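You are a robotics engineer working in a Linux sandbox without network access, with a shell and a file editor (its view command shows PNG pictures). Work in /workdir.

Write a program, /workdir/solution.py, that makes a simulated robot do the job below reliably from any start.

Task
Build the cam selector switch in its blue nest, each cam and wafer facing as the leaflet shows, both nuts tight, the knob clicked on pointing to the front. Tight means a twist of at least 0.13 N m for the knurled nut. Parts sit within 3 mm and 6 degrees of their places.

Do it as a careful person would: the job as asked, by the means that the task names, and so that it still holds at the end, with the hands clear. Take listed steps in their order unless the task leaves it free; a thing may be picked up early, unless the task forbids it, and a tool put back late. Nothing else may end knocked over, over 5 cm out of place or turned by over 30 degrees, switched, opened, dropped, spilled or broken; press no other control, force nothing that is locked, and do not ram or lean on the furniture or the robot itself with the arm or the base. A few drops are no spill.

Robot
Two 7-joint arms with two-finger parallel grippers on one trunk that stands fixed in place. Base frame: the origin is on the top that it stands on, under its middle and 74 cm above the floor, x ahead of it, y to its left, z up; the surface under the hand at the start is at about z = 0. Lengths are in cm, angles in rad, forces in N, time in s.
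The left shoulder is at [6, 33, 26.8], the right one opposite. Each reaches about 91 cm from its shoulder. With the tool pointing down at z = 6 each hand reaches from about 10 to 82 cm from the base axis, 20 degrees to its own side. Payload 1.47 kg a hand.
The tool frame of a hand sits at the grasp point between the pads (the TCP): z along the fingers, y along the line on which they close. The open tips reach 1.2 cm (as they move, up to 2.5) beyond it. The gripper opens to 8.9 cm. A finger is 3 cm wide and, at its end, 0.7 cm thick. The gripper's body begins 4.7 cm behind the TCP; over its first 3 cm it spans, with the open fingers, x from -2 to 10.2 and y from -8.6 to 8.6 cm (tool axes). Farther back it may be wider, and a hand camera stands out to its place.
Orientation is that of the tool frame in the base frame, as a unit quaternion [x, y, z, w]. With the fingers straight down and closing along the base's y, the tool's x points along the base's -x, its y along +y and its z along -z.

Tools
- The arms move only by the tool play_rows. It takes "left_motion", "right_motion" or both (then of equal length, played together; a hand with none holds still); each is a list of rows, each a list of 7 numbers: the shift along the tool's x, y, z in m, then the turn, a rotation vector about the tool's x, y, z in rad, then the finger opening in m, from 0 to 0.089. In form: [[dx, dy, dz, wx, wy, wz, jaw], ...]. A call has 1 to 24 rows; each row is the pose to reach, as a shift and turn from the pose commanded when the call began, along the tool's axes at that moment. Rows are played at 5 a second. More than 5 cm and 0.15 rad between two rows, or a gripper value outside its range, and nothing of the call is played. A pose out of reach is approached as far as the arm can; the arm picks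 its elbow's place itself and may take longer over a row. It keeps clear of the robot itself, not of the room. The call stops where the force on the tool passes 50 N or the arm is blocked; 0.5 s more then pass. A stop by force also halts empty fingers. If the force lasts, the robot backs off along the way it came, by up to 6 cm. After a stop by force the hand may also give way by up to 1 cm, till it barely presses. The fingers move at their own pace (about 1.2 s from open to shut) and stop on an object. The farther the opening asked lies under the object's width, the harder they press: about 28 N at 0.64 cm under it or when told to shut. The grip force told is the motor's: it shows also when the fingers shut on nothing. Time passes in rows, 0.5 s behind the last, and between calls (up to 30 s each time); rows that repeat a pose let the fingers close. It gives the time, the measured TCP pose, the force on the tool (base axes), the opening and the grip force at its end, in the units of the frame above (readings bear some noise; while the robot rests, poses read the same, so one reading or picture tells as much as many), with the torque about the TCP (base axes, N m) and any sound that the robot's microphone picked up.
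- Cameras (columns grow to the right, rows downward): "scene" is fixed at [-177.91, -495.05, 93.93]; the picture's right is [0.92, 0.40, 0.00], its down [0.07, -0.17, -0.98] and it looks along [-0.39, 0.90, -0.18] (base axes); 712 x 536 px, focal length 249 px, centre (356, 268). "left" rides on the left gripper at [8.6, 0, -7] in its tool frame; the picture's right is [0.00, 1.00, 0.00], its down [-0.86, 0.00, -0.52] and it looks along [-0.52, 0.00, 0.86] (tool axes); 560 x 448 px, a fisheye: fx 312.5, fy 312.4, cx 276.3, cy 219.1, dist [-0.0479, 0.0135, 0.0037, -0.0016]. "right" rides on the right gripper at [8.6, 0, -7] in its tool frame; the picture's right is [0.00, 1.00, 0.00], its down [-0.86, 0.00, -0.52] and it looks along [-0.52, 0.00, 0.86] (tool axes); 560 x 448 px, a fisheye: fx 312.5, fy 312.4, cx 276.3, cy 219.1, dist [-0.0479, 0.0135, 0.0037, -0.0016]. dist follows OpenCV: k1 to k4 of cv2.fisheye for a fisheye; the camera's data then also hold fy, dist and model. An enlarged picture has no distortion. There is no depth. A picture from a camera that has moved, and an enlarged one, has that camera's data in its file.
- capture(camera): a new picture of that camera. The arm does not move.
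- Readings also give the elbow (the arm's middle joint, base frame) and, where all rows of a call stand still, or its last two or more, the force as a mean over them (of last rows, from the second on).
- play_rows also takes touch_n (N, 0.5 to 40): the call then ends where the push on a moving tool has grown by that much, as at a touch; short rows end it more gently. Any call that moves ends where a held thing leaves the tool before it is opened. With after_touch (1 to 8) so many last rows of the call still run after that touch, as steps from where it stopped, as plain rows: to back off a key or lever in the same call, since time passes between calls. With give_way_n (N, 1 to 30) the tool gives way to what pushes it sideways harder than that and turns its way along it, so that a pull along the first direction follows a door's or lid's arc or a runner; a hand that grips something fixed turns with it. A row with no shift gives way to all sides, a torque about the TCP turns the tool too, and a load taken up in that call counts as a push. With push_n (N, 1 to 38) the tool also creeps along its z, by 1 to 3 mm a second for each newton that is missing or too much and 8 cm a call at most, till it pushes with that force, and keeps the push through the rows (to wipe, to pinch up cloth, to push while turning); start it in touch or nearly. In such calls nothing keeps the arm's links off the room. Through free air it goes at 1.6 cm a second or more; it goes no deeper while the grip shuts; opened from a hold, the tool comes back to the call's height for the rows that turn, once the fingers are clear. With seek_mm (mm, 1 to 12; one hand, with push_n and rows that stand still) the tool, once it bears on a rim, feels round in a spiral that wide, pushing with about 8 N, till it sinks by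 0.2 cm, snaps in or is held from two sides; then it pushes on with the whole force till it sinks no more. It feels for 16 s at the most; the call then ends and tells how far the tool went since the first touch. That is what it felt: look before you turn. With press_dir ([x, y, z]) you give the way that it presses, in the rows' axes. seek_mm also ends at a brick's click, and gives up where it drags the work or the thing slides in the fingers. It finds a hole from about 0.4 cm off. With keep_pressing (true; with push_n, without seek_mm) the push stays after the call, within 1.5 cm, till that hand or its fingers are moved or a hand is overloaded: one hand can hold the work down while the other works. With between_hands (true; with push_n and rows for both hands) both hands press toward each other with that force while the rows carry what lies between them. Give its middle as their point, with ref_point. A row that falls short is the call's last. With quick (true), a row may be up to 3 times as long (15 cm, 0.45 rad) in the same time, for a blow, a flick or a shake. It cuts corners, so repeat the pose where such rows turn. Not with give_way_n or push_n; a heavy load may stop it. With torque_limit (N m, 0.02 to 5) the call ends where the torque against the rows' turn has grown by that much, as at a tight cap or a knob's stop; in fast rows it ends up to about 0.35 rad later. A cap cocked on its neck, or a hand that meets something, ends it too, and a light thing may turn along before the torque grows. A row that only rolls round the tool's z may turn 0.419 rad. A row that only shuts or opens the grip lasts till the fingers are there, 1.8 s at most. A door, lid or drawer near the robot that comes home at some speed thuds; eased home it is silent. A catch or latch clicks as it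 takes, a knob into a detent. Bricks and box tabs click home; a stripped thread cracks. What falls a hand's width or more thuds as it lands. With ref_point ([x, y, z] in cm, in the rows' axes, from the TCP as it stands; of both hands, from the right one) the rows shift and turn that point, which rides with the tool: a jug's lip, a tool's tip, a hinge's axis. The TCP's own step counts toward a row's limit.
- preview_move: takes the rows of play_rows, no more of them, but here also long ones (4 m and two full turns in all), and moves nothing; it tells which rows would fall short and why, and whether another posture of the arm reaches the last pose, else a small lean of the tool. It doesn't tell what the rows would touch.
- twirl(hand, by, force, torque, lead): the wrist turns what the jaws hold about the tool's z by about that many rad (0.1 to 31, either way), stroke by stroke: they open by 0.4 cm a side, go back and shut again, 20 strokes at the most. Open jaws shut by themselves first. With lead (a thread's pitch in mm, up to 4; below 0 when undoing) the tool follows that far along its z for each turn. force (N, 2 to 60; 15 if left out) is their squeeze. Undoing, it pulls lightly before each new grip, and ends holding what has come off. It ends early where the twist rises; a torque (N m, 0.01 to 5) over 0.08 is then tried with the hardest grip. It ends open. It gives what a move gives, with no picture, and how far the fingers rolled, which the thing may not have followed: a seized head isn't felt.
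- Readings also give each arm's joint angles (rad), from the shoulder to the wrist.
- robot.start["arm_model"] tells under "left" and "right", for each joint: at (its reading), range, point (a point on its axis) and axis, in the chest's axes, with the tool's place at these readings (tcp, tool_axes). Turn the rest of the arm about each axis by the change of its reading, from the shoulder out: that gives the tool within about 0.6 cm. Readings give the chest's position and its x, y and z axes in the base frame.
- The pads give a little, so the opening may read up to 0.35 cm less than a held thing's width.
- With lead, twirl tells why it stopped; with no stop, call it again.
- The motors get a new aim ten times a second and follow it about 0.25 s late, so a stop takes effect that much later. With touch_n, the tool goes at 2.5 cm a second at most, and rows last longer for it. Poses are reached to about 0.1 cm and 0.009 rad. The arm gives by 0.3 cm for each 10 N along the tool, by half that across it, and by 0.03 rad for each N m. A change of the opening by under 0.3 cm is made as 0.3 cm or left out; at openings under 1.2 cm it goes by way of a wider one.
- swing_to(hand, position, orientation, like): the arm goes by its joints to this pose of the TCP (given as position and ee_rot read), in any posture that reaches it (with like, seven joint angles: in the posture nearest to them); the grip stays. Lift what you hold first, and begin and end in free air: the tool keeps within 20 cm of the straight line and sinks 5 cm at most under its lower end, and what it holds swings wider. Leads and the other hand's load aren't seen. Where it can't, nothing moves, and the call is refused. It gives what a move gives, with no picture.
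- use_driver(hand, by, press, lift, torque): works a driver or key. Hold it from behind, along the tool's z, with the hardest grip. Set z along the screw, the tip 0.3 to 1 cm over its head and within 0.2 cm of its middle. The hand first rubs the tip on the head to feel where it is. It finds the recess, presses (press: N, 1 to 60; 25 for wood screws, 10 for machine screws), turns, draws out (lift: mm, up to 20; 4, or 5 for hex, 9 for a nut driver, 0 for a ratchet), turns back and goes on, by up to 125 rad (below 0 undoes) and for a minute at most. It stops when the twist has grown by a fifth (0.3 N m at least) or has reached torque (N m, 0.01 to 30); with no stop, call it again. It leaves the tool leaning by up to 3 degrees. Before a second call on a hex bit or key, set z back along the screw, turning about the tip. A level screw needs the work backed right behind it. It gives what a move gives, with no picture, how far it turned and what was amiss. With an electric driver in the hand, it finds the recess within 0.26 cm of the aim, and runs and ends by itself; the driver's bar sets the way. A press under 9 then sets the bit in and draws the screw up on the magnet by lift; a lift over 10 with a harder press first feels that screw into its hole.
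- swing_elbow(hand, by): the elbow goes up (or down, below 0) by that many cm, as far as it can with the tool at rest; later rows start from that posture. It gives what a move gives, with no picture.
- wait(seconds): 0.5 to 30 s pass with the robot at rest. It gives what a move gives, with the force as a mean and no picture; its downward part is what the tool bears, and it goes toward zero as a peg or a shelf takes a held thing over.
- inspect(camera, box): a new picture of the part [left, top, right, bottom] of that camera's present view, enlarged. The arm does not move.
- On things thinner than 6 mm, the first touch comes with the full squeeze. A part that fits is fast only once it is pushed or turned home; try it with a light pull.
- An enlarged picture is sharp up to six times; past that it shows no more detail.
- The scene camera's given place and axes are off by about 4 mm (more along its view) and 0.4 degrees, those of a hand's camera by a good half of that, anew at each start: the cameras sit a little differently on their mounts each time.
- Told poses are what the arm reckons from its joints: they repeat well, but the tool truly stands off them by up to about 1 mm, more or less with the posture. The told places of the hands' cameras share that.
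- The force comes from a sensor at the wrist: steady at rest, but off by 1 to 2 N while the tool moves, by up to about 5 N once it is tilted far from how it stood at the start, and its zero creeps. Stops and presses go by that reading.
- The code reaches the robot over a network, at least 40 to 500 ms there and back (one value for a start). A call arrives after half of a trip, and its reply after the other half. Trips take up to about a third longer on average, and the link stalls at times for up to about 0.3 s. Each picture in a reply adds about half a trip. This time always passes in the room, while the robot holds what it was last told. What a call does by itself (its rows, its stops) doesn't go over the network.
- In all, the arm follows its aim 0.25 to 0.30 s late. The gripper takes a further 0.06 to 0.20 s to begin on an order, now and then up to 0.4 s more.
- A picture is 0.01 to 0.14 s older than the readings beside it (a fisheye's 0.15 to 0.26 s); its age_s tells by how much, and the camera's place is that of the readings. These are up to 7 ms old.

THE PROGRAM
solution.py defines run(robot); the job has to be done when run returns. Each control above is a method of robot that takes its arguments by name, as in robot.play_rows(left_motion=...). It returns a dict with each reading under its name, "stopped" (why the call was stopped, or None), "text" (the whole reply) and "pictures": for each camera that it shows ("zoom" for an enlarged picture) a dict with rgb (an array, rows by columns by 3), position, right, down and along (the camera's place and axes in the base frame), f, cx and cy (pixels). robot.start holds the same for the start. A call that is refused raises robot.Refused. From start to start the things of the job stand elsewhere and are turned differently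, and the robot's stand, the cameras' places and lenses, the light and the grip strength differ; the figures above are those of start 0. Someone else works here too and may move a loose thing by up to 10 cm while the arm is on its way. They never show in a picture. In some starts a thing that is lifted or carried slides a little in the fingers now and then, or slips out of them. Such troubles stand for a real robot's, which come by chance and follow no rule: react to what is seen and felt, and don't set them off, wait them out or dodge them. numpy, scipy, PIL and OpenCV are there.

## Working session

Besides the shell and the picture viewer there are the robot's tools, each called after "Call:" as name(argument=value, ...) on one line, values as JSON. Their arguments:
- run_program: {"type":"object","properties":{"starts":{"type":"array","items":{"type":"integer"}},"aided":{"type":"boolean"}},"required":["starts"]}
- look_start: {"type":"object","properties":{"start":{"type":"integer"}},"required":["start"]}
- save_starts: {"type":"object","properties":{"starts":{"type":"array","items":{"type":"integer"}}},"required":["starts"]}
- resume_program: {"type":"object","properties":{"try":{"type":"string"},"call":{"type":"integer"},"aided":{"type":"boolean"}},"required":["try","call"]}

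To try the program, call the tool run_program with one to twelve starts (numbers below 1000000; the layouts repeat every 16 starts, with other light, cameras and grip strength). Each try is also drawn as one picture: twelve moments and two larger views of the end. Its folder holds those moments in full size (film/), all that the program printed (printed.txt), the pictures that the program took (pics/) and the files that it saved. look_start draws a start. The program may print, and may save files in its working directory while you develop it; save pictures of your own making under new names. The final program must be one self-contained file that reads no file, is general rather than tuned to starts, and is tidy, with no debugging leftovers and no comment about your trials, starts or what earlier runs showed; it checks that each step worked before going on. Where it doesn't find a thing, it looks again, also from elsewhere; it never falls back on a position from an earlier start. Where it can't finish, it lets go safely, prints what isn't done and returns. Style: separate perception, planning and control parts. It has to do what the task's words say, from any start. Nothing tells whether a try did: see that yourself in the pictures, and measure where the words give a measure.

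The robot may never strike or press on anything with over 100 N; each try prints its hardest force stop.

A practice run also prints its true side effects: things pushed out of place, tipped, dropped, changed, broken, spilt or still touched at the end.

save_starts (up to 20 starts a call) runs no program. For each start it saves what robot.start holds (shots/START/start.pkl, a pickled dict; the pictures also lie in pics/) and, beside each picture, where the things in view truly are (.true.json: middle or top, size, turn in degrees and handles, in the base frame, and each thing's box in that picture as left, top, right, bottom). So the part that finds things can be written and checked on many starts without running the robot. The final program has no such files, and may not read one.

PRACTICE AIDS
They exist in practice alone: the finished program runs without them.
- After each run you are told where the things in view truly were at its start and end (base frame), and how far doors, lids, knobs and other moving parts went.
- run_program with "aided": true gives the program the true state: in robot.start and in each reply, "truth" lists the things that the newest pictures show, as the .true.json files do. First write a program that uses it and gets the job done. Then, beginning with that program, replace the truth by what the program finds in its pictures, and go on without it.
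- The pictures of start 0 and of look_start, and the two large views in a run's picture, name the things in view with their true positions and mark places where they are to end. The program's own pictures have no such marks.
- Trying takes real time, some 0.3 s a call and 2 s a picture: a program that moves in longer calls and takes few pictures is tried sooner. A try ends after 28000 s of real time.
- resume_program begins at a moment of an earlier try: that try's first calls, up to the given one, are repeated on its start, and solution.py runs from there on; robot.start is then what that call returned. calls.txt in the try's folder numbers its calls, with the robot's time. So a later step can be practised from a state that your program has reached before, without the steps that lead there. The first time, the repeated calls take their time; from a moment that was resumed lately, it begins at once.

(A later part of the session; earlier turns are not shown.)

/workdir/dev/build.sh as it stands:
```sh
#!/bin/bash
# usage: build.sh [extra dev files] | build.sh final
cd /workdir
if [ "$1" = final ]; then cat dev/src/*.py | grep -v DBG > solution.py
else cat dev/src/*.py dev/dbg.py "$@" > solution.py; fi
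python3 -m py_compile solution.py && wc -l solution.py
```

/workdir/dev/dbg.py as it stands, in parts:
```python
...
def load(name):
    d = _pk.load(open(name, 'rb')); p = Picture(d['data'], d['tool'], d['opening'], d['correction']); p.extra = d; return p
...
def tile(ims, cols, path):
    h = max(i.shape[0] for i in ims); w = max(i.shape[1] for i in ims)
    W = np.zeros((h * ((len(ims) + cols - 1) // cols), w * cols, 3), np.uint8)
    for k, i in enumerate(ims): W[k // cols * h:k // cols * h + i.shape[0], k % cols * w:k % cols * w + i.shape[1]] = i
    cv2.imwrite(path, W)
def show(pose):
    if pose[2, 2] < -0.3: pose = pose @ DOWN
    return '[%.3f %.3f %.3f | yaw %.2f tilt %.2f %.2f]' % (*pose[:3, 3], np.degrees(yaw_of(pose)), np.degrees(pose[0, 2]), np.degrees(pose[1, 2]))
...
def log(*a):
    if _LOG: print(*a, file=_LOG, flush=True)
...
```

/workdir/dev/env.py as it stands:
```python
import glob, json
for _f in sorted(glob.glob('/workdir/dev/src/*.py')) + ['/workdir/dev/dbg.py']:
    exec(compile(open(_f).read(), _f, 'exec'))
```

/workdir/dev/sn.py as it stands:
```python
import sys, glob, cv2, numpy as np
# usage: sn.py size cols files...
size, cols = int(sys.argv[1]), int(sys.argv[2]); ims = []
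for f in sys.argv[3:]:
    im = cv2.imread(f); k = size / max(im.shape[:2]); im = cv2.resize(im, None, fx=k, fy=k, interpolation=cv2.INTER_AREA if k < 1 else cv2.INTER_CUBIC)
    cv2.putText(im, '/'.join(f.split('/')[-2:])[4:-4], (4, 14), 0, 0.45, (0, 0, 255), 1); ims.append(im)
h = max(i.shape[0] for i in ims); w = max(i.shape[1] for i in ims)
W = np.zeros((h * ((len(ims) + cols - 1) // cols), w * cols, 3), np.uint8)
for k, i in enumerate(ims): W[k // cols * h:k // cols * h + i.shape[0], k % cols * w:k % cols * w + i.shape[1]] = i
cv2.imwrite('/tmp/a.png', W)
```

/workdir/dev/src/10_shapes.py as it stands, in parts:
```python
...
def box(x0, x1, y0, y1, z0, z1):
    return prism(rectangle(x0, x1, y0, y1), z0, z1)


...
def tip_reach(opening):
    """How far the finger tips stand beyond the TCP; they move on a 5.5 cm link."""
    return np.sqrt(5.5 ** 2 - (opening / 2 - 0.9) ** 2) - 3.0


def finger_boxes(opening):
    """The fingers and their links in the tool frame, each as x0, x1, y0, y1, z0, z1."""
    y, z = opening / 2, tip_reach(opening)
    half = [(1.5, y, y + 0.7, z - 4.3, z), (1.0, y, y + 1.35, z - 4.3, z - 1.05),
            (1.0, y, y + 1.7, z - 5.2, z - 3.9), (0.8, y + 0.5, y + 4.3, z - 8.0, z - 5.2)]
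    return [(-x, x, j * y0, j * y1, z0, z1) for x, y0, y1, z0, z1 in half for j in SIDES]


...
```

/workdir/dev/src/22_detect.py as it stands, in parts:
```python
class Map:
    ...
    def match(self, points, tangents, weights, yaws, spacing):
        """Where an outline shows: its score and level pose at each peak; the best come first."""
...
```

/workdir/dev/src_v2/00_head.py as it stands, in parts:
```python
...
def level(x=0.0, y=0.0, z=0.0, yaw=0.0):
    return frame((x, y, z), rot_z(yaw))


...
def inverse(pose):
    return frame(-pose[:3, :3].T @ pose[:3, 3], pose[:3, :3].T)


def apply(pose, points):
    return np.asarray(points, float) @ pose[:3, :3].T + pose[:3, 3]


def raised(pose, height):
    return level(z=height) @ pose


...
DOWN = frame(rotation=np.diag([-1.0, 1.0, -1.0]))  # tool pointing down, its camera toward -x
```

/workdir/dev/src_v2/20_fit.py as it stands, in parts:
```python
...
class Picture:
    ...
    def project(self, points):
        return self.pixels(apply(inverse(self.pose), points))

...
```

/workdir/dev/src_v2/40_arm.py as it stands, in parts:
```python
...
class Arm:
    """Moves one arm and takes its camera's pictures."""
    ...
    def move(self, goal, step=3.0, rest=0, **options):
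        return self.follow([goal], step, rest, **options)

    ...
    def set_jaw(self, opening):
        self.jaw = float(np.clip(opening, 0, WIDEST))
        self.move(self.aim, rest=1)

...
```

```bash
cd /workdir; sed -n '/PICK red cam/,/TROUBLE/p' runs/027_start66/log.txt | cut -c1-260 | head -60
```

```text
PICK red cam left [15.051 -32.014 -0.000 | yaw -82.55 tilt 0.00 0.00] hold [0.336 0.788 3.085 | yaw -90.00 tilt 0.00 27.47] lean 0.5 cost 22.9
     l t 147.3 [30.460 -18.010 19.970 | yaw -89.84 tilt 0.00 0.00] miss [ 0.001 -0.022  0.03 ] F [-0.4  0.  -0.6] Mz -0.01 gap 8.87 
     l t 148.8 [30.460 -18.040 20.000 | yaw -89.84 tilt -0.16 -0.00] miss [-0.029 -0.022  0.   ] F [-0.2  0.2 -0.4] Mz -0.01 gap 5.99 
     swing [1.007 0.991 0.28  0.703 0.248 1.601 1.3  ] off 0.01
     l t 151.2 [25.020 -31.090 19.980 | yaw -172.54 tilt 27.33 3.67] miss [-0.011  0.041  0.029] F [-0.1 -0.1 -0.1] Mz -0.01 gap 5.99 
     l t 153.3 [17.510 -32.030 6.160 | yaw -172.42 tilt 27.35 3.70] miss [-0.028 -0.001  0.011] F [-0.3  0.1  0.2] Mz -0.01 gap 5.99 
  lying [15.035 -32.072 0.047 | yaw -82.95 tilt 0.00 0.00] share 1.00
     snap s004_pick
     l t 154.4 [17.050 -32.210 5.370 | yaw -173.02 tilt 27.36 3.45] miss [-0.025  0.048 -0.036] F [ 0.  -0.5  0.4] Mz -0.04 gap 5.99 
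     l t 156.8 [15.870 -32.240 3.150 | yaw -173.02 tilt 27.37 3.34] miss [ 0.009 -0.066 -0.025] F [ 0.  -0.2  0. ] Mz -0.02 gap 5.99 
     l t 158.5 [15.870 -32.240 3.160 | yaw -173.02 tilt 27.37 3.34] miss [ 0.004 -0.066 -0.034] F [-0.1 -0.1  0.2] Mz -0.02 gap 3.01 
     preview left hand would fall short: row 1 (row 1: the arm would meet the robot's body; short by 3.0 cm and 0.0 rad; no clear posture reaches the last pose from here)
     l t 160.2 [17.880 -32.070 6.080 | yaw -173.02 tilt 27.37 3.34] miss [0.056 0.011 0.029] F [-0.2 -0.3 -0.2] Mz -0.03 gap 3.01 
     l t 163.7 [30.230 -42.680 6.130 | yaw -82.47 tilt -3.44 27.22] miss [-0.03  -0.001 -0.003] F [-0.5 -0.2  0.3] Mz 0.04 gap 3.01 
     l t 164.6 [30.220 -42.620 6.130 | yaw -82.64 tilt -3.40 27.23] miss [ 0.023 -0.003 -0.032] F [-0.4 -0.2  0.2] Mz 0.03 gap 3.01 
  held share 0.97 change [-0.036  0.116 -0.046 -0.135  0.04  -0.084] dev [0.006 0.033 0.014 0.005 0.005 0.014]
     l t 166.2 [30.210 -43.160 4.260 | yaw -78.69 tilt -6.82 19.58] miss [ 0.014  0.054 -0.028] F [-0.2 -0.2  0.1] Mz 0.02 gap 3.01 
     l t 168.1 [30.180 -43.200 3.260 | yaw -78.69 tilt -6.75 19.66] miss [-0.053  0.021 -0.111] F [-0.3 -0.5  1.4] Mz 0.02 gap 3.01 
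     l t 169.3 [30.190 -43.230 3.140 | yaw -78.69 tilt -6.75 19.66] miss [-0.039  0.019  0.012] F [-0.3 -0.2  0.1] Mz 0.02 gap 3.47 
     l t 171.5 [28.080 -37.030 20.010 | yaw -78.69 tilt -6.76 19.81] miss [-0.034  0.027  0.004] F [-0.2 -0.4 -0.1] Mz 0.02 gap 3.47 
PICK red cam right [30.024 -43.507 0.023 | yaw 7.22 tilt -0.14 0.03] hold [0.000 0.000 2.894 | yaw 150.00 tilt 0.00 0.00] lean 0.0 cost 8.0
     r t 182.0 [15.800 -89.810 25.860 | yaw 99.82 tilt -0.15 -0.18] miss [ 0.001 -0.003 -0.006] F [0.  0.3 0.2] Mz 0.0 gap 3.31 
     swing [-0.    -0.45   0.     2.3    0.     1.292  2.986] off 0.01
     l t 184.5 [40.570 33.040 28.810 | yaw -9.18 tilt -0.10 0.24] miss [ 0.079  0.038 -0.012] F [-0.1 -0.3  0.1] Mz 0.0 gap 3.47 
     swing [-1.4    0.35   0.     1.5    0.     1.292  0.   ] off 0.08
     l t 188.9 [15.790 89.830 25.820 | yaw -99.66 tilt -0.24 0.10] miss [ 0.039 -0.013  0.034] F [-0.3 -0.1  0. ] Mz -0.01 gap 3.47 
     swing [ 0.234 -0.871 -0.56   2.72  -0.444  1.24   0.4  ] off 0.03
     r t 191.5 [29.930 -43.470 19.980 | yaw 157.16 tilt -0.22 0.05] miss [-0.053 -0.008  0.02 ] F [0.  0.  0.3] Mz 0.0 gap 3.31 
     r t 193.4 [29.960 -43.540 6.420 | yaw 157.04 tilt -0.11 0.02] miss [-0.031  0.052 -0.003] F [0.  0.2 0.3] Mz 0.01 gap 3.31 
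  lying [30.020 -43.469 0.017 | yaw 6.27 tilt 0.00 0.00] share 1.00
     snap s005_pick
     r t 194.5 [30.020 -43.440 5.430 | yaw 156.46 tilt -0.11 0.02] miss [-0.012 -0.027 -0.018] F [0.2 0.2 0.4] Mz -0.01 gap 3.31 
     r t 196.9 [30.050 -43.470 2.940 | yaw 156.46 tilt -0.22 0.05] miss [ 0.027 -0.011 -0.028] F [-0.2  0.2  0.5] Mz -0.01 gap 3.31 
     r t 198.6 [30.040 -43.470 2.940 | yaw 156.46 tilt -0.22 0.05] miss [ 0.018 -0.007 -0.028] F [0.  0.1 0.4] Mz -0.01 gap 2.29 
     r t 200.3 [30.010 -43.500 5.880 | yaw 156.46 tilt -0.22 0.05] miss [0.003 0.032 0.032] F [0.1 0.3 0.2] Mz -0.01 gap 2.29 
     r t 205.9 [30.500 -18.580 15.720 | yaw -36.72 tilt 0.33 -0.11] miss [-0.019  0.025  0.019] F [0.  0.  0.4] Mz 0.0 gap 2.29 
     r t 206.7 [30.450 -18.050 15.880 | yaw -29.80 tilt 0.30 -0.20] miss [ 0.027 -0.011 -0.042] F [ 0.1 -0.3  0.4] Mz 0.0 gap 2.29 
     r t 207.8 [30.450 -18.060 15.880 | yaw -29.80 tilt 0.30 -0.20] miss [ 0.023 -0.02  -0.042] F [0.2 0.2 0.4] Mz 0.0 gap 2.29 
  held share 1.00 change [-0.027  0.014 -0.043  0.004  0.01  -0.08 ] dev [0.021 0.013 0.028 0.007 0.007 0.006]
  anchor [30.482 -18.010 1.224 | yaw -90.08 tilt 0.07 0.05] share 0.97 dev [0.01  0.006 0.019 0.001 0.001 0.002]
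     snap s006_over
     r t 209.2 [30.470 -18.060 15.880 | yaw -25.29 tilt 0.82 -0.54] miss [-0.024 -0.06   0.01 ] F [0.1 0.3 0.3] Mz -0.01 gap 2.29 
  held share 1.00 change [-0.011 -0.003 -0.012 -0.003  0.002  0.001] dev [0.021 0.011 0.028 0.007 0.007 0.006]
  anchor [30.486 -18.005 1.243 | yaw -90.05 tilt 0.09 0.04] share 0.97 dev [0.01  0.006 0.016 0.001 0.001 0.001]
     snap s007_over
     r t 210.3 [30.500 -18.020 14.940 | yaw -25.29 tilt 0.73 -0.40] miss [-0.035 -0.019 -0.019] F [0.2 0.2 0.1] Mz 0.0 gap 2.29 
     r t 213.3 [30.480 -18.010 13.800 | yaw -25.29 tilt 0.82 -0.54] miss [-0.014 -0.019  0.022] F [0.1 0.  0.5] Mz 0.01 gap 2.29 
     r t 218.6 [30.530 -17.970 7.090 | yaw -25.29 tilt 0.82 -0.54] miss [-0.041  0.039 -0.029] F [0.2 0.1 0.2] Mz -0.01 gap 2.29 
  lift 0.0 left 0.03 side [-0.062 -0.028] nudge [0. 0.]
     r t 224.4 [30.530 -17.970 7.090 | yaw -25.29 tilt 0.82 -0.54] miss [-0.041  0.039 -0.029] F [0.1 0.1 0.8] Mz -0.01 gap 2.29 
     r t 225.7 [30.430 -17.990 14.850 | yaw -25.29 tilt 0.71 -0.51] miss [ 0.04  -0.022  0.051] F [ 0.1  0.5 -1.3] Mz -0.01 gap 2.29 
     r t 231.7 [30.410 -18.010 14.890 | yaw -25.18 tilt 0.96 -0.45] miss [ 0.05  -0.049  0.011] F [ 0.3 -0.2 -1.5] Mz -0.01 gap 2.29 
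  seated share 0.42 [ 0.013 -0.201 -0.317  0.002  0.001 -0.002]
     snap s008_seat
TROUBLE the red cam is not at its seat
PICK red cam right [1.507 -47.972 0.001 | yaw -138.21 tilt 0.00 0.00] hold [0.794 0.105 3.108 | yaw -172.50 tilt 27.23 3.59] lean 0.5 cost 13.5
     r t 420.5 [15.800 -89.830 25.800 | yaw 99.98 tilt -0.07 -0.09] miss [0.021 0.    0.054] F [ 0.4  0.4 -1.8] Mz 0.0 gap 2.29 
     swing [-0.    -0.45   0.     2.3    0.     1.292 -2.34 ] off 0.02
     l t 422.2 [40.630 32.990 28.790 | yaw 46.05 tilt -0.21 -0.09] miss [0.009 0.009 0.008] F [-0.1 -0.3  0.3] Mz -0.01 gap 8.87 
     swing [-1.4    0.35   0.     1.5    0.     1.292  0.   ] off 0.04
```

```bash
cd /workdir; for s in 61 62 63 64 68 70 74; do echo $s; sed -n '/PICK knob/,$p' runs/027_start$s/log.txt | grep -E "PICK|lying|held|anchor|lift|seated" | cut -c1-170; done; sed -n '/PICK knob/,$p' runs/027_start63/log.txt | tail -32 | cut -c1-170
```

```text
61
PICK knob right [28.383 -44.348 -0.056 | yaw 117.78 tilt 0.00 0.00] hold [-0.038 -0.240 3.169 | yaw 81.00 tilt -0.89 -5.65] lean 0.1 cost 4.4
  lying [28.443 -44.468 0.014 | yaw 121.45 tilt 0.00 0.00] share 0.98
  held share 0.95 change [-0.007  0.01  -0.043 -0.001  0.003  0.004] dev [0.019 0.005 0.017 0.004 0.004 0.004]
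  anchor [30.514 -2.922 1.314 | yaw -92.50 tilt -0.01 -0.14] share 0.92 dev [0.013 0.009 0.015 0.003 0.004 0.003]
  lift 0.0 left 0.07 side [-0.016  0.05 ] nudge [0. 0.]
  seated share 0.98 [ 0.008 -0.012  0.118 -0.001 -0.004  0.005]
62
PICK knob right [26.897 -45.570 0.066 | yaw 81.35 tilt 0.00 0.00] hold [-0.038 -0.240 3.169 | yaw 81.00 tilt -0.89 -5.65] lean 0.1 cost 4.6
  lying [26.885 -45.622 0.025 | yaw 80.42 tilt 0.00 0.00] share 1.00
  held share 0.97 change [-0.009  0.045 -0.003 -0.005 -0.004  0.003] dev [0.018 0.005 0.016 0.003 0.004 0.004]
  anchor [25.513 -7.960 1.282 | yaw -92.08 tilt -0.06 -0.09] share 0.96 dev [0.013 0.009 0.015 0.003 0.004 0.003]
  lift 0.0 left 0.11 side [-0.019  0.033] nudge [0. 0.]
  seated share 1.00 [-0.003  0.008  0.14   0.002 -0.006  0.003]
63
PICK knob right [23.537 -48.413 0.029 | yaw 97.64 tilt 0.00 0.00] hold [-0.076 -0.477 3.281 | yaw 81.00 tilt -1.78 -11.24] lean 0.2 cost 5.0
  lying [23.514 -48.366 0.075 | yaw 95.80 tilt 0.00 0.00] share 0.99
  held share 0.99 change [ 0.008  0.055 -0.053  0.001  0.001 -0.001] dev [0.02  0.005 0.015 0.003 0.004 0.004]
  anchor [30.502 -3.002 1.262 | yaw -92.36 tilt -0.15 -0.03] share 0.95 dev [0.014 0.008 0.014 0.003 0.004 0.003]
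  lift 0.0 left 0.13 side [-0.001  0.03 ] nudge [0. 0.]
  seated share 0.98 [-0.01  -0.015  0.161 -0.005 -0.001  0.   ]
64
PICK knob right [25.169 -43.470 0.013 | yaw 52.85 tilt 0.00 0.00] hold [-0.076 -0.477 3.281 | yaw 81.00 tilt -1.78 -11.24] lean 0.2 cost 6.0
  lying [25.171 -43.455 0.025 | yaw 48.33 tilt 0.00 0.00] share 1.00
  held share 0.98 change [ 0.014  0.066 -0.039 -0.001 -0.     0.   ] dev [0.022 0.006 0.016 0.003 0.004 0.004]
  anchor [30.498 -2.985 1.292 | yaw -91.87 tilt -0.20 -0.07] share 0.95 dev [0.014 0.008 0.014 0.003 0.004 0.003]
  lift 0.0 left 0.11 side [-0.038  0.045] nudge [0. 0.]
  seated share 0.98 [-0.037  0.01   0.12  -0.003 -0.002 -0.002]
     r t 918.1 [30.450 -3.010 15.520 | yaw -10.79 tilt -1.23 0.35] miss [ 0.015 -0.017  0.058] F [-0.2  0.6 -0.1] Mz -0.02 gap 0.0 stopped in row 2 (right hand): the held
68
PICK knob right [23.809 -55.386 -0.037 | yaw -105.86 tilt 0.00 0.00] hold [0.000 -0.000 3.031 | yaw 81.00 tilt 0.00 0.00] lean 0.0 cost 1.9
  lying [23.776 -55.497 0.052 | yaw -108.53 tilt 0.00 0.00] share 0.99
  held share 0.96 change [-0.001 -0.023 -0.043 -0.     0.002  0.007] dev [0.016 0.005 0.017 0.004 0.004 0.004]
  anchor [30.467 -17.918 1.284 | yaw -92.37 tilt 0.03 -0.24] share 0.96 dev [0.013 0.01  0.016 0.004 0.005 0.003]
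  lift 0.0 left 0.11 side [-0.01   0.016] nudge [0. 0.]
  seated share 0.99 [-0.037 -0.037  0.162  0.002 -0.003  0.   ]
70
PICK knob right [16.219 -47.320 -0.011 | yaw -109.76 tilt 0.00 0.00] hold [0.148 0.935 3.424 | yaw -99.00 tilt 3.49 22.04] lean 0.4 cost 6.9
  lying [16.207 -47.434 0.047 | yaw -109.39 tilt 0.00 0.00] share 0.99
  held share 1.00 change [-0.027 -0.135 -0.059  0.001 -0.001  0.002] dev [0.021 0.013 0.011 0.003 0.003 0.006]
PICK knob right [27.000 -47.996 -0.011 | yaw -109.83 tilt 0.00 -0.02] hold [0.038 0.240 3.169 | yaw -99.00 tilt 0.89 5.65] lean 0.1 cost 2.5
  lying [27.101 -48.067 0.050 | yaw -109.96 tilt 0.00 0.00] share 1.00
  held share 0.94 change [-0.011 -0.04  -0.05   0.004 -0.     0.   ] dev [0.018 0.005 0.016 0.004 0.004 0.005]
  anchor [25.478 -7.991 1.309 | yaw -92.42 tilt 0.15 -0.02] share 0.95 dev [0.013 0.008 0.015 0.003 0.004 0.003]
  lift 0.0 left 0.10 side [-0.013 -0.008] nudge [0. 0.]
  seated share 0.97 [-0.036  0.027  0.135 -0.004  0.001  0.008]
74
PICK knob left [29.057 -25.160 -0.040 | yaw -28.94 tilt 0.00 0.00] hold [0.000 0.000 3.031 | yaw -99.00 tilt 0.00 0.00] lean 0.0 cost 1.7
  lying [29.098 -25.129 -0.003 | yaw -29.59 tilt 0.00 0.00] share 0.98
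  held share 0.97 change [ 0.006 -0.036  0.002  0.005  0.     0.004] dev [0.015 0.005 0.016 0.004 0.004 0.005]
  anchor [30.487 17.034 1.261 | yaw -91.99 tilt 0.04 0.01] share 0.94 dev [0.013 0.01  0.016 0.004 0.005 0.002]
  lift 0.0 left 0.16 side [0.02  0.024] nudge [0. 0.]
  seated share 0.99 [ 0.013  0.086  0.188 -0.007  0.003  0.002]
     r t 961.7 [30.040 -2.930 16.290 | yaw -11.19 tilt -11.12 2.35] miss [-0.028  0.003 -0.007] F [ 0.6  0.  -0.3] Mz 0.02 gap 3.56 
     r t 962.8 [30.030 -2.930 16.270 | yaw -11.31 tilt -11.22 2.37] miss [-0.014  0.001  0.011] F [ 0.7 -0.2 -0.3] Mz 0.02 gap 3.56 
  held share 0.99 change [ 0.008  0.055 -0.053  0.001  0.001 -0.001] dev [0.02  0.005 0.015 0.003 0.004 0.004]
  anchor [30.502 -3.002 1.262 | yaw -92.36 tilt -0.15 -0.03] share 0.95 dev [0.014 0.008 0.014 0.003 0.004 0.003]
     snap s059_over
     r t 964.0 [29.980 -2.960 15.320 | yaw -11.31 tilt -11.22 2.37] miss [-0.03  -0.05   0.005] F [ 0.6  0.  -0.4] Mz 0.03 gap 3.56 
     r t 967.0 [30.000 -2.910 14.230 | yaw -11.31 tilt -11.22 2.37] miss [-0.042  0.003 -0.003] F [ 0.5  0.1 -0.5] Mz 0.02 gap 3.56 
     r t 968.5 [30.000 -2.900 13.550 | yaw -11.31 tilt -11.23 2.26] miss [-0.064  0.013 -0.121] F [1.2 0.1 0.5] Mz 0.03 gap 3.56 stopped in row 3 (right hand): the force 
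  lift 0.0 left 0.13 side [-0.001  0.03 ] nudge [0. 0.]
     r t 969.8 [30.000 -2.900 13.540 | yaw -11.31 tilt -11.23 2.26] miss [0.002 0.    0.01 ] F [ 0.6 -0.2 -0.1] Mz 0.03 gap 4.07 
     r t 970.6 [29.960 -2.940 14.940 | yaw -11.31 tilt -11.23 2.26] miss [ 0.023 -0.047 -0.045] F [ 0.4 -0.1 -0.3] Mz 0.02 gap 4.07 
     r t 972.6 [29.970 -2.930 14.930 | yaw -11.31 tilt -11.23 2.26] miss [ 0.017 -0.035 -0.034] F [ 0.5 -0.3 -0.1] Mz 0.02 gap 8.88 
  seated share 0.98 [-0.01  -0.015  0.161 -0.005 -0.001  0.   ]
     snap s060_seat
     r t 975.1 [29.970 -2.940 14.920 | yaw -11.31 tilt -11.23 2.26] miss [ 0.017 -0.045 -0.024] F [ 0.9 -0.1 -0.3] Mz 0.02 gap 0.0 
     r t 976.2 [30.410 -3.000 15.560 | yaw -11.36 tilt -0.05 -0.46] miss [ 0.069 -0.006 -0.013] F [ 0.5  0.  -0.5] Mz 0.02 gap 0.0 
     r t 979.6 [30.460 -2.950 14.600 | yaw -11.36 tilt -0.03 -0.34] miss [ 0.029  0.052 -0.353] F [ 0.2 -0.4  0.5] Mz 0.03 gap 0.0 stopped in row 14 (right hand): the for
     r t 980.4 [30.470 -2.930 14.590 | yaw -11.25 tilt -0.03 -0.34] miss [-0.006  0.022 -0.11 ] F [-0.1 -0.2  2.9] Mz 0.03 gap 0.0 
     r t 981.3 [30.490 -2.960 14.580 | yaw -11.25 tilt -0.03 -0.34] miss [-0.031 -0.003 -0.22 ] F [ 0.6 -0.1  2.8] Mz 0.02 gap 0.0 
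     r t 982.1 [30.510 -2.990 14.590 | yaw -11.25 tilt -0.16 -0.45] miss [-0.057 -0.027 -0.35 ] F [ 0.5 -0.6  6.5] Mz 0.03 gap 0.0 
     r t 983.0 [30.520 -2.980 14.570 | yaw -11.25 tilt -0.16 -0.45] miss [-0.064 -0.015 -0.45 ] F [-0.1 -1.8 10.1] Mz 0.03 gap 0.0 
     r t 983.9 [30.550 -2.960 14.570 | yaw -11.25 tilt -0.15 -0.33] miss [-0.09   0.011 -0.57 ] F [-1.  -2.9 12.5] Mz 0.03 gap 0.0 
     r t 984.7 [30.560 -2.960 14.570 | yaw -11.25 tilt -0.03 -0.34] miss [-0.1    0.014 -0.69 ] F [-2.2 -4.  14.9] Mz 0.03 gap 0.0 
     r t 985.5 [30.560 -2.960 14.560 | yaw -11.25 tilt -0.03 -0.34] miss [-0.1    0.015 -0.8  ] F [-3.1 -4.9 17.2] Mz 0.03 gap 0.0 
     r t 986.4 [30.560 -2.950 14.560 | yaw -11.25 tilt -0.03 -0.34] miss [-0.097  0.025 -0.92 ] F [-3.7 -5.7 19.3] Mz 0.03 gap 0.0 
     r t 987.2 [30.560 -3.000 14.480 | yaw -11.25 tilt -0.03 -0.34] miss [-0.107 -0.024 -0.96 ] F [-4.4 -7.2 20.4] Mz 0.04 gap 0.0  heard: snap
     r t 989.7 [30.450 -3.060 17.610 | yaw -11.25 tilt -0.22 0.14] miss [ 0.018 -0.057 -0.063] F [ 0.4 -0.2 -0.2] Mz 0.01 gap 0.0 
     r t 990.5 [30.440 -3.070 19.970 | yaw -11.25 tilt -0.22 0.14] miss [ 0.025 -0.069  0.03 ] F [ 0.4 -0.2 -0.2] Mz 0.02 gap 0.0 
     swing [ 0.    -0.45   0.     2.3    0.     1.292 -2.066] off 0.03
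     r t 993.1 [40.640 -32.860 28.800 | yaw -61.75 tilt 0.06 0.10] miss [ 0.124  0.064 -0.002] F [ 0.5 -0.1 -0.3] Mz 0.01 gap 0.0 
     swing [-1.4    0.35   0.     1.5    0.     1.292  0.   ] off 0.05
     r t 997.0 [15.820 -89.750 25.840 | yaw 99.82 tilt 0.01 -0.16] miss [-0.045 -0.031  0.014] F [ 0.6 -0.1 -0.5] Mz 0.02 gap 0.0 
```

```bash
cd /workdir; python3 dev/sn.py 520 3 runs/027_start66/s007_over.jpg runs/027_start66/s008_seat.jpg runs/027_start66/s009_around.jpg; sed -n '/TROUBLE the red cam is not at its seat/,$p' runs/027_start66/log.txt | grep -E " r t " | cut -c1-200 | awk 'NR<12 || NR%6==0' | head -24; grep -n -E "^ *(7[0-9]|8[0-9]|9[0-9]) " runs/027_start66/calls.txt | cut -c1-150 | tail -22
```

```text
     r t 233.5 [30.530 -18.060 19.990 | yaw -25.18 tilt 0.96 -0.45] miss [ 0.011 -0.052  0.01 ] F [ 0.3  0.1 -1.3] Mz 0.02 gap 2.29 
     r t 234.3 [30.530 -18.070 19.910 | yaw -25.18 tilt 0.96 -0.45] miss [ 0.006 -0.061  0.09 ] F [ 0.   0.2 -1.7] Mz 0.0 gap 2.29 
     r t 236.9 [30.420 -18.000 26.960 | yaw -96.97 tilt 0.09 0.08] miss [0.011 0.009 0.04 ] F [-0.2 -0.2 -1.4] Mz -0.01 gap 2.29 
     r t 237.7 [30.410 -18.000 26.960 | yaw -96.97 tilt 0.09 0.08] miss [ 0.01  -0.001  0.04 ] F [-0.1  0.  -1.7] Mz 0.0 gap 2.29 
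     r t 241.3 [30.380 -18.030 26.930 | yaw 159.85 tilt 0.09 -0.13] miss [-0.021  0.029  0.07 ] F [-0.2 -0.3 -1.9] Mz 0.0 gap 2.29 
     r t 242.1 [30.380 -18.030 26.960 | yaw 159.85 tilt 0.09 -0.13] miss [-0.021  0.029  0.04 ] F [ 0.1  0.1 -1.5] Mz 0.0 gap 2.29 
     r t 245.9 [38.000 -46.940 30.970 | yaw 179.77 tilt 0.00 0.11] miss [ 0.   -0.06  0.03] F [ 0.3  0.2 -1.7] Mz 0.0 gap 2.29 
     r t 247.3 [37.990 -46.950 30.940 | yaw 179.89 tilt 0.00 0.00] miss [-0.01 -0.05  0.06] F [ 0.1  0.2 -1.6] Mz 0.01 gap 2.29 
     r t 249.7 [23.980 -46.990 30.920 | yaw -151.29 tilt -0.14 0.08] miss [-0.013 -0.018  0.08 ] F [ 0.   0.1 -1.6] Mz -0.02 gap 2.29 
     r t 250.5 [23.980 -46.970 30.900 | yaw -151.18 tilt -0.11 -0.03] miss [-0.003 -0.036  0.1  ] F [ 0.2  0.1 -1.7] Mz 0.01 gap 2.29 
     r t 254.6 [23.940 -9.960 30.950 | yaw 180.00 tilt -0.23 -0.11] miss [-0.06 -0.04  0.05] F [ 0.1  0.1 -1.6] Mz -0.01 gap 2.29 
     r t 255.4 [23.970 -9.980 30.970 | yaw 179.89 tilt -0.23 0.00] miss [-0.03 -0.02  0.03] F [ 0.4  0.1 -1.7] Mz -0.01 gap 2.29 
     r t 328.8 [33.020 -51.970 30.910 | yaw -179.77 tilt 0.11 0.11] miss [ 0.02 -0.03  0.09] F [ 0.1  0.1 -1.8] Mz 0.0 gap 2.29 
     r t 344.3 [32.980 -21.060 30.970 | yaw -5.50 tilt 0.22 -0.13] miss [ 0.014 -0.062  0.03 ] F [-0.1  0.  -1.6] Mz 0.01 gap 2.29 
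     r t 368.1 [18.980 -4.990 30.910 | yaw -179.89 tilt -0.11 0.11] miss [-0.02 -0.01  0.09] F [ 0.   0.2 -2. ] Mz 0.01 gap 2.29 
     r t 427.7 [-5.010 -55.530 19.940 | yaw 49.01 tilt -18.04 -20.43] miss [-0.014  0.011  0.076] F [-0.3  1.4 -1.5] Mz -0.08 gap 2.29 
     r t 439.7 [24.410 -52.750 26.960 | yaw 81.49 tilt 0.07 -0.09] miss [0.03  0.033 0.04 ] F [0.5 0.1 0. ] Mz 0.0 gap 8.87 
     r t 450.1 [23.950 -9.970 30.960 | yaw -179.66 tilt -0.23 0.23] miss [-0.05 -0.03  0.04] F [0.4 0.2 0.2] Mz 0.0 gap 8.87 
     r t 514.2 [32.990 -52.060 31.010 | yaw 179.89 tilt 0.11 -0.11] miss [-0.01  0.06 -0.01] F [ 0.4  0.1 -0.1] Mz -0.01 gap 8.87 
     r t 528.1 [33.030 -21.010 31.030 | yaw -5.96 tilt 0.22 -0.24] miss [-0.031 -0.007 -0.03 ] F [ 0.5  0.4 -0.1] Mz -0.01 gap 8.87 
     r t 550.3 [18.960 -4.960 31.010 | yaw -179.77 tilt -0.00 0.11] miss [-0.04 -0.04 -0.01] F [0.6 0.2 0. ] Mz 0.0 gap 8.87 
78:78 121.2 s play_rows
79:79 123.6 s play_rows
80:80 125.0 s play_rows
81:81 125.1 s preview_move
82:82 126.8 s play_rows
83:83 127.0 s preview_move
84:84 132.4 s play_rows
85:85 133.4 s play_rows
86:86 134.5 s play_rows
87:87 134.5 s inspect
88:88 135.8 s play_rows
89:89 138.9 s play_rows
90:90 140.1 s play_rows
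91:91 141.4 s play_rows
92:92 142.4 s play_rows
93:93 144.6 s play_rows
94:94 144.7 s inspect
95:95 147.3 s play_rows
96:96 148.8 s play_rows
97:97 151.2 s swing_to
98:98 151.2 s preview_move
99:99 153.3 s play_rows
```

View /tmp/a.png

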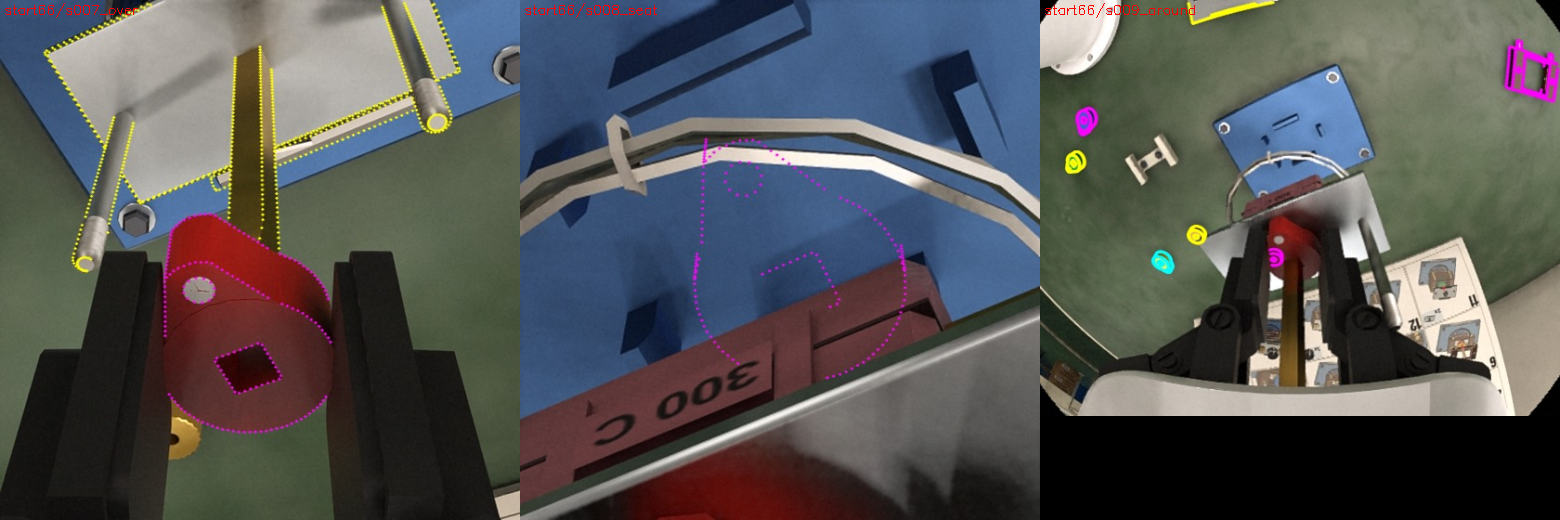

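```bash
cd /workdir; cat > /tmp/st.py <<'E'
import re,glob,numpy as np
for f in sorted(glob.glob('/workdir/runs/02[0-9]_start*/log.txt')):
    L=open(f).read().splitlines(); kind=None
    for i,l in enumerate(L):
        m=re.match(r'PICK (.*?) (left|right)',l)
        if m: kind=m[1]
        if l.startswith('  lift') and kind=='red cam':
            a=re.search(r't (\S+) \[\S+ \S+ (\S+) \| yaw (\S+) tilt (\S+) (\S+)\].*gap (\S+)',L[i-1]); b=re.search(r't (\S+) .*gap (\S+)',L[i+1])
            if a and b: print(f[14:25],l[:22],'z',a[2],'yaw',a[3],'tilt',a[4],a[5],'gap',a[6],b[2],'dt %.1f'%(float(b[1])-float(a[1])))
E
python3 /tmp/st.py; grep -E " 2(1[0-9]|2[0-9])\.[0-9] s" runs/027_start66/calls.txt
```

```text
020_start32   lift 0.0 left 0.02 s z 7.000 yaw -150.45 tilt 0.19 0.17 gap 2.28 2.75 dt 1.4
021_start33   lift 0.0 left 0.04 s z 7.040 yaw 96.91 tilt 1.99 -8.78 gap 2.96 3.44 dt 1.3
021_start35   lift 0.0 left 0.01 s z 7.120 yaw 90.24 tilt 0.42 -5.42 gap 2.99 3.43 dt 1.3
021_start40   lift 0.0 left -0.01  z 7.040 yaw -90.00 tilt 0.08 11.36 gap 3.0 3.44 dt 1.5
021_start41   lift 0.0 left -0.02  z 6.950 yaw -149.98 tilt 0.19 0.17 gap 2.28 2.76 dt 1.2
026_start49   lift 0.0 left -0.01  z 7.180 yaw 90.73 tilt 0.47 -11.21 gap 3.0 3.46 dt 1.2
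026_start51   lift 0.0 left 0.03 s z 7.000 yaw -29.43 tilt 0.55 -0.62 gap 2.26 2.77 dt 1.8
026_start52   lift 0.0 left 0.02 s z 7.050 yaw -150.45 tilt 0.17 -0.19 gap 2.27 2.77 dt 1.4
026_start53   lift 0.0 left -0.01  z 7.000 yaw 29.66 tilt 0.52 0.26 gap 2.29 2.76 dt 1.3
026_start54   lift 0.0 left 0.01 s z 7.050 yaw -29.80 tilt 0.44 -0.12 gap 2.27 2.75 dt 1.5
026_start55   lift 0.0 left 0.01 s z 7.020 yaw 149.98 tilt -0.03 -0.11 gap 2.27 2.77 dt 1.7
026_start56   lift 0.0 left -0.00  z 7.000 yaw -30.02 tilt 0.43 -0.59 gap 2.28 2.76 dt 1.4
026_start57   lift 0.0 left 0.06 s z 7.030 yaw -150.20 tilt 0.08 0.14 gap 2.27 2.76 dt 1.2
026_start58   lift 0.1 left 0.10 s z 6.870 yaw 89.60 tilt 0.57 0.40 gap 3.01 3.44 dt 1.4
026_start59   lift 0.0 left -0.03  z 6.950 yaw -30.02 tilt 0.64 0.18 gap 2.28 2.77 dt 1.3
026_start60   lift 0.2 left 0.15 s z 6.850 yaw 90.49 tilt 0.16 0.32 gap 2.99 3.45 dt 1.4
027_start61   lift 0.0 left 0.01 s z 7.040 yaw 29.55 tilt 0.41 0.23 gap 2.28 2.77 dt 1.3
027_start62   lift 0.0 left -0.02  z 6.960 yaw 29.07 tilt 0.14 -0.08 gap 2.27 2.75 dt 1.4
027_start63   lift 0.0 left 0.02 s z 7.020 yaw -150.68 tilt -0.25 0.05 gap 2.28 2.76 dt 1.3
027_start64   lift 0.0 left -0.01  z 6.960 yaw 30.02 tilt 0.33 0.09 gap 2.29 2.76 dt 1.7
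027_start66   lift 0.0 left 0.03 s z 7.090 yaw -25.29 tilt 0.82 -0.54 gap 2.29 2.29 dt 5.8
027_start68   lift 0.0 left 0.06 s z 7.100 yaw -150.20 tilt 0.11 0.03 gap 2.27 2.76 dt 1.5
027_start70   lift 0.0 left -0.01  z 6.990 yaw 150.09 tilt -0.22 0.06 gap 2.27 2.75 dt 1.3
027_start74   lift 0.0 left -0.01  z 7.070 yaw 29.91 tilt 0.94 0.02 gap 2.27 2.76 dt 1.5
136 210.3 s play_rows
137 213.3 s play_rows
138 218.6 s play_rows
139 224.4 s play_rows
140 225.7 s play_rows
```

```bash
cd /workdir; cat > /tmp/k.py <<'E'
exec(open('/workdir/dev/env.py').read())
ims=[]
for f in ('runs/027_start66/s009_around','runs/027_start66/survey3'):
    p=load(f+'.pkl'); print(p.opening, p.data['rgb'].shape)
    im=(255*(p.data['rgb']/255.)**0.5).astype(np.uint8)[:,:,::-1]
    k=4; im=cv2.resize(im,None,fx=k,fy=k,interpolation=cv2.INTER_CUBIC)
    for c,b in zip(((255,0,255),(0,255,255),(255,255,0),(0,0,255)),finger_boxes(p.opening)[1::2]):
        for a,bb,_,_ in box(*b).edges:
            px=p.project(apply(p.tool,np.linspace(a,bb,10)))
            cv2.polylines(im,[((px+0.5)*k).astype(np.int32)],False,c,1,cv2.LINE_AA)
    x0=270 if p.opening<4 else 380
    ims.append(im[230*k:440*k,x0*k:(x0+180)*k])
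tile(ims,2,'/tmp/a.png')
E
python3 /tmp/k.py
```

```text
2.29 (448, 560, 3)
8.87 (448, 560, 3)
```

View /tmp/a.png

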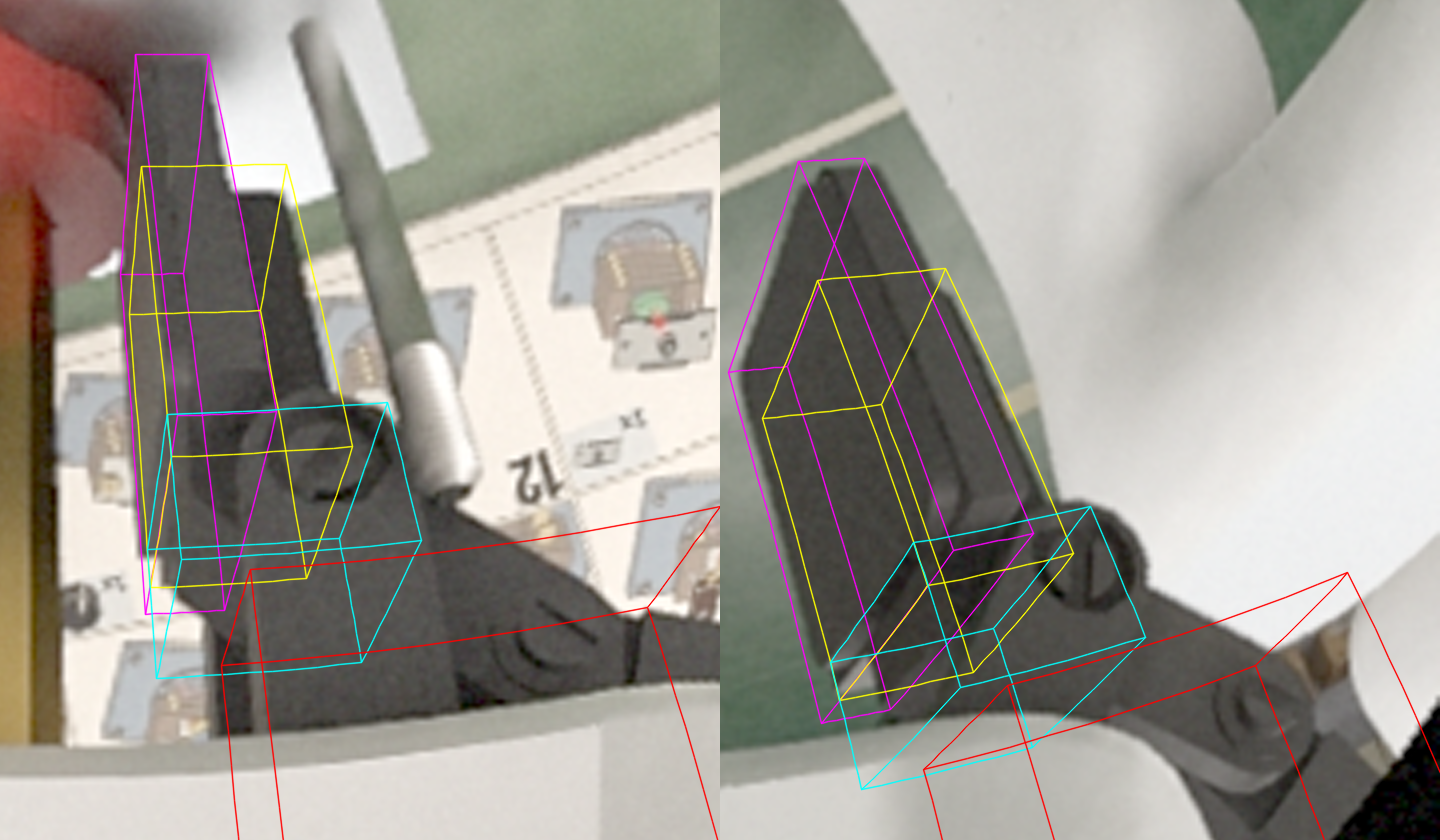

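```bash
cd /workdir; cat > /tmp/k.py <<'E'
exec(open('/workdir/dev/env.py').read())
from scipy.optimize import least_squares
a,b=load('runs/027_start66/s009_around.pkl'),load('runs/027_start66/survey3.pkl')
b.pose=b.told@(inverse(a.told)@a.pose)
def px(u,v,x0): return np.array([u/4+x0-0.5,v/4+230-0.5])
for name,pa,pb in (('bolt',(325,462),(370,565)),('boss outer',(392,450),(428,570)),('rib corner',(284,196),(228,295)),('tip outer',(210,58),(158,168))):
    def res(v):
        return np.concatenate([p.project(apply(p.tool,[v[0],p.opening/2+v[1],tip_reach(p.opening)+v[2]]))-q for p,q in ((a,px(*pa,270)),(b,px(*pb,380)))])
    r=least_squares(res,[1,1,-4]); print(name,r.x,r.fun)
E
python3 /tmp/k.py
```

```text
bolt [ 1.807  0.856 -5.058] [-0.515  2.259  0.279 -2.386]
boss outer [ 1.969  1.23  -5.207] [-1.095  5.117  0.585 -5.474]
rib corner [ 1.236  1.139 -1.868] [-0.553  2.475  0.458 -2.487]
tip outer [ 2.016  0.521 -0.983] [-0.773  3.6    0.702 -3.53 ]
```

```bash
cd /workdir; cat > dev/exp6.py <<'E'


def run(robot):
    class S: things = []
    class K: senses = np.ones(7)
    robot.start.setdefault("pictures", {}).setdefault("right", None)
    arm = Arm(robot, "right", K, S)
    def say(t): print(t, show(arm.tool), arm.force, arm.moment, arm.opening, arm.reply['clock'])
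    arm.jaw = 0; say('start')
    for k in range(6):
        arm.set_jaw(2.8); say('open')
        arm.set_jaw(0); say('shut')
        if k == 0:
            arm.move(raised(arm.aim, 1.0), step=0.3); say('up'); arm.move(raised(arm.aim, -1.0), step=0.3); say('down')
        arm.move(arm.aim @ level(yaw=np.radians(1.2)), rest=1)
E
dev/build.sh dev/exp6.py
```

```text
1931 solution.py
```

Call:
resume_program(try="027_start66", call=138)

```text
start 66: the program ran to its end; ended at 259 s after 20 calls; force stops 0; side effects: sl cam red is still touched; picture: runs/028_start66/film.png
truly, at the start (base frame, cm): oven thermostat middle [30.6, -2.1, 5.1], turned 80.0 degrees; red switch cam middle [15.1, -32.4, 0.5], turned -84.0 degrees; contact wafer middle [13.4, 4.2, 0.5], turned -171.0 degrees; yellow switch cam middle [37.8, -41.3, 0.5], turned 5.0 degrees; contact wafer middle [32.7, 11.6, 0.5], turned -114.0 degrees; blue switch cam middle [17.0, -38.4, 0.5], turned -56.0 degrees; contact wafer middle [18.8, 19.9, 0.5], turned -107.0 degrees; green switch cam middle [19.9, -44.0, 0.5], turned -82.0 degrees; contact wafer middle [51.3, 22.1, 0.5], turned -49.0 degrees; selector front plate middle [14.4, -17.0, 0.7], turned -105.0 degrees; knurled nut middle [42.7, -26.8, 0.6], turned -58.0 degrees; knurled nut middle [35.9, -33.6, 0.6], turned -64.0 degrees; selector knob middle [18.3, -62.0, 1.0], turned 64.0 degrees; selector switch leaflet middle [60.1, -24.7, 13.3], turned -92.0 degrees
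truly, at the end (base frame, cm): oven thermostat middle [30.7, -18.0, 6.3], turned -90.0 degrees; red switch cam middle [30.2, -18.0, 4.6], turned 175.0 degrees; contact wafer middle [13.4, 4.2, 0.5], turned -171.0 degrees; yellow switch cam middle [37.8, -41.3, 0.5], turned 5.0 degrees; contact wafer middle [32.7, 11.6, 0.5], turned -114.0 degrees; blue switch cam middle [17.0, -38.4, 0.5], turned -56.0 degrees; contact wafer middle [18.8, 19.9, 0.5], turned -107.0 degrees; green switch cam middle [19.9, -44.0, 0.5], turned -82.0 degrees; contact wafer middle [51.3, 22.1, 0.5], turned -49.0 degrees; selector front plate middle [14.4, -17.0, 0.7], turned -105.0 degrees; knurled nut middle [42.7, -26.8, 0.6], turned -58.0 degrees; knurled nut middle [35.9, -33.6, 0.6], turned -64.0 degrees; selector knob middle [18.3, -62.0, 1.0], turned 64.0 degrees; selector switch leaflet middle [60.1, -24.7, 13.3], turned -92.0 degrees
start [30.540 -17.970 7.080 | yaw -25.29 tilt 0.82 -0.54] [0.2 0.1 0.2] [-0.01  0.02 -0.01] 2.29 218.6
open [30.540 -17.970 7.080 | yaw -25.29 tilt 0.82 -0.54] [0.1 0.1 0.8] [-0.03 -0.01 -0.01] 2.29 224.4
shut [30.540 -17.980 7.080 | yaw -25.29 tilt 0.82 -0.54] [0.  0.1 0.3] [-0.02  0.    0.  ] 2.29 225.9
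up [30.480 -17.990 8.030 | yaw -25.29 tilt 0.82 -0.54] [ 0.1 -0.1  0.2] [0.01 0.01 0.  ] 2.29 227.5
down [30.530 -18.000 7.090 | yaw -25.29 tilt 0.82 -0.54] [0.1 0.4 0. ] [-0.03 -0.01  0.  ] 2.29 228.9
open [30.540 -17.990 7.090 | yaw -26.35 tilt 0.81 -0.54] [ 0.4 -0.1  0.5] [ 0.05 -0.01 -0.01] 2.29 235.8
shut [30.520 -17.990 7.080 | yaw -26.35 tilt 0.81 -0.54] [0.  0.3 0.2] [-0.04  0.    0.01] 2.29 237.2
open [30.530 -17.990 7.080 | yaw -27.77 tilt 0.83 -0.44] [0.1 0.2 0.5] [-0.03  0.04  0.01] 2.29 244.1
shut [30.530 -17.990 7.080 | yaw -27.77 tilt 0.83 -0.44] [0.2 0.  0.1] [0.   0.02 0.02] 2.29 246.0
open [30.520 -17.980 7.070 | yaw -28.82 tilt 0.72 -0.42] [0.1 0.1 0.1] [0.01 0.05 0.  ] 2.75 248.2
shut [30.530 -17.980 7.070 | yaw -28.82 tilt 0.72 -0.42] [0.4 0.1 0.1] [-0.02  0.05  0.  ] 2.29 249.7
open [30.530 -17.980 7.070 | yaw -29.80 tilt 0.83 -0.46] [-0.1 -0.1 -0.2] [ 0.   -0.01  0.01] 2.75 252.0
shut [30.530 -17.980 7.070 | yaw -29.80 tilt 0.83 -0.46] [ 0.2 -0.3  0. ] [0.03 0.04 0.01] 2.29 253.4
open [30.530 -17.980 7.060 | yaw -30.96 tilt 0.82 -0.47] [ 0.5  0.2 -0.2] [-0.03  0.08  0.01] 2.75 255.9
shut [30.530 -17.980 7.060 | yaw -30.96 tilt 0.85 -0.36] [0.3 0.1 0.2] [-0.03  0.07  0.01] 2.29 257.5
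```

```bash
cd /workdir; grep -E " 9(89|90)\.[0-9] s" runs/027_start63/calls.txt; cat > dev/exp6.py <<'E'


def run(robot):
    class S: things = []
    class K: senses = np.ones(7)
    robot.start.setdefault("pictures", {}).setdefault("right", None)
    arm = Arm(robot, "right", K, S)
    def say(t): print(t, show(arm.tool), arm.force, arm.moment, arm.opening, arm.reply['clock'], arm.sounds)
    arm.set_jaw(4.6); say('start')
    grip = level(30.5, -3.0, 10.0 + 3.03, np.radians(-83 + 81)) @ DOWN
    arm.move(raised(grip, 3)); arm.move(grip, step=0.5, touch_n=4); arm.set_jaw(0); say('shut')
    for k in range(3):
        arm.move(arm.aim @ level(yaw=np.radians(3)), rest=1); say('turn')
    arm.set_jaw(4.6); say('open'); arm.move(raised(arm.aim, 3.0))
E
dev/build.sh dev/exp6.py
```

```text
641 989.7 s play_rows
642 990.5 s play_rows
1930 solution.py
```

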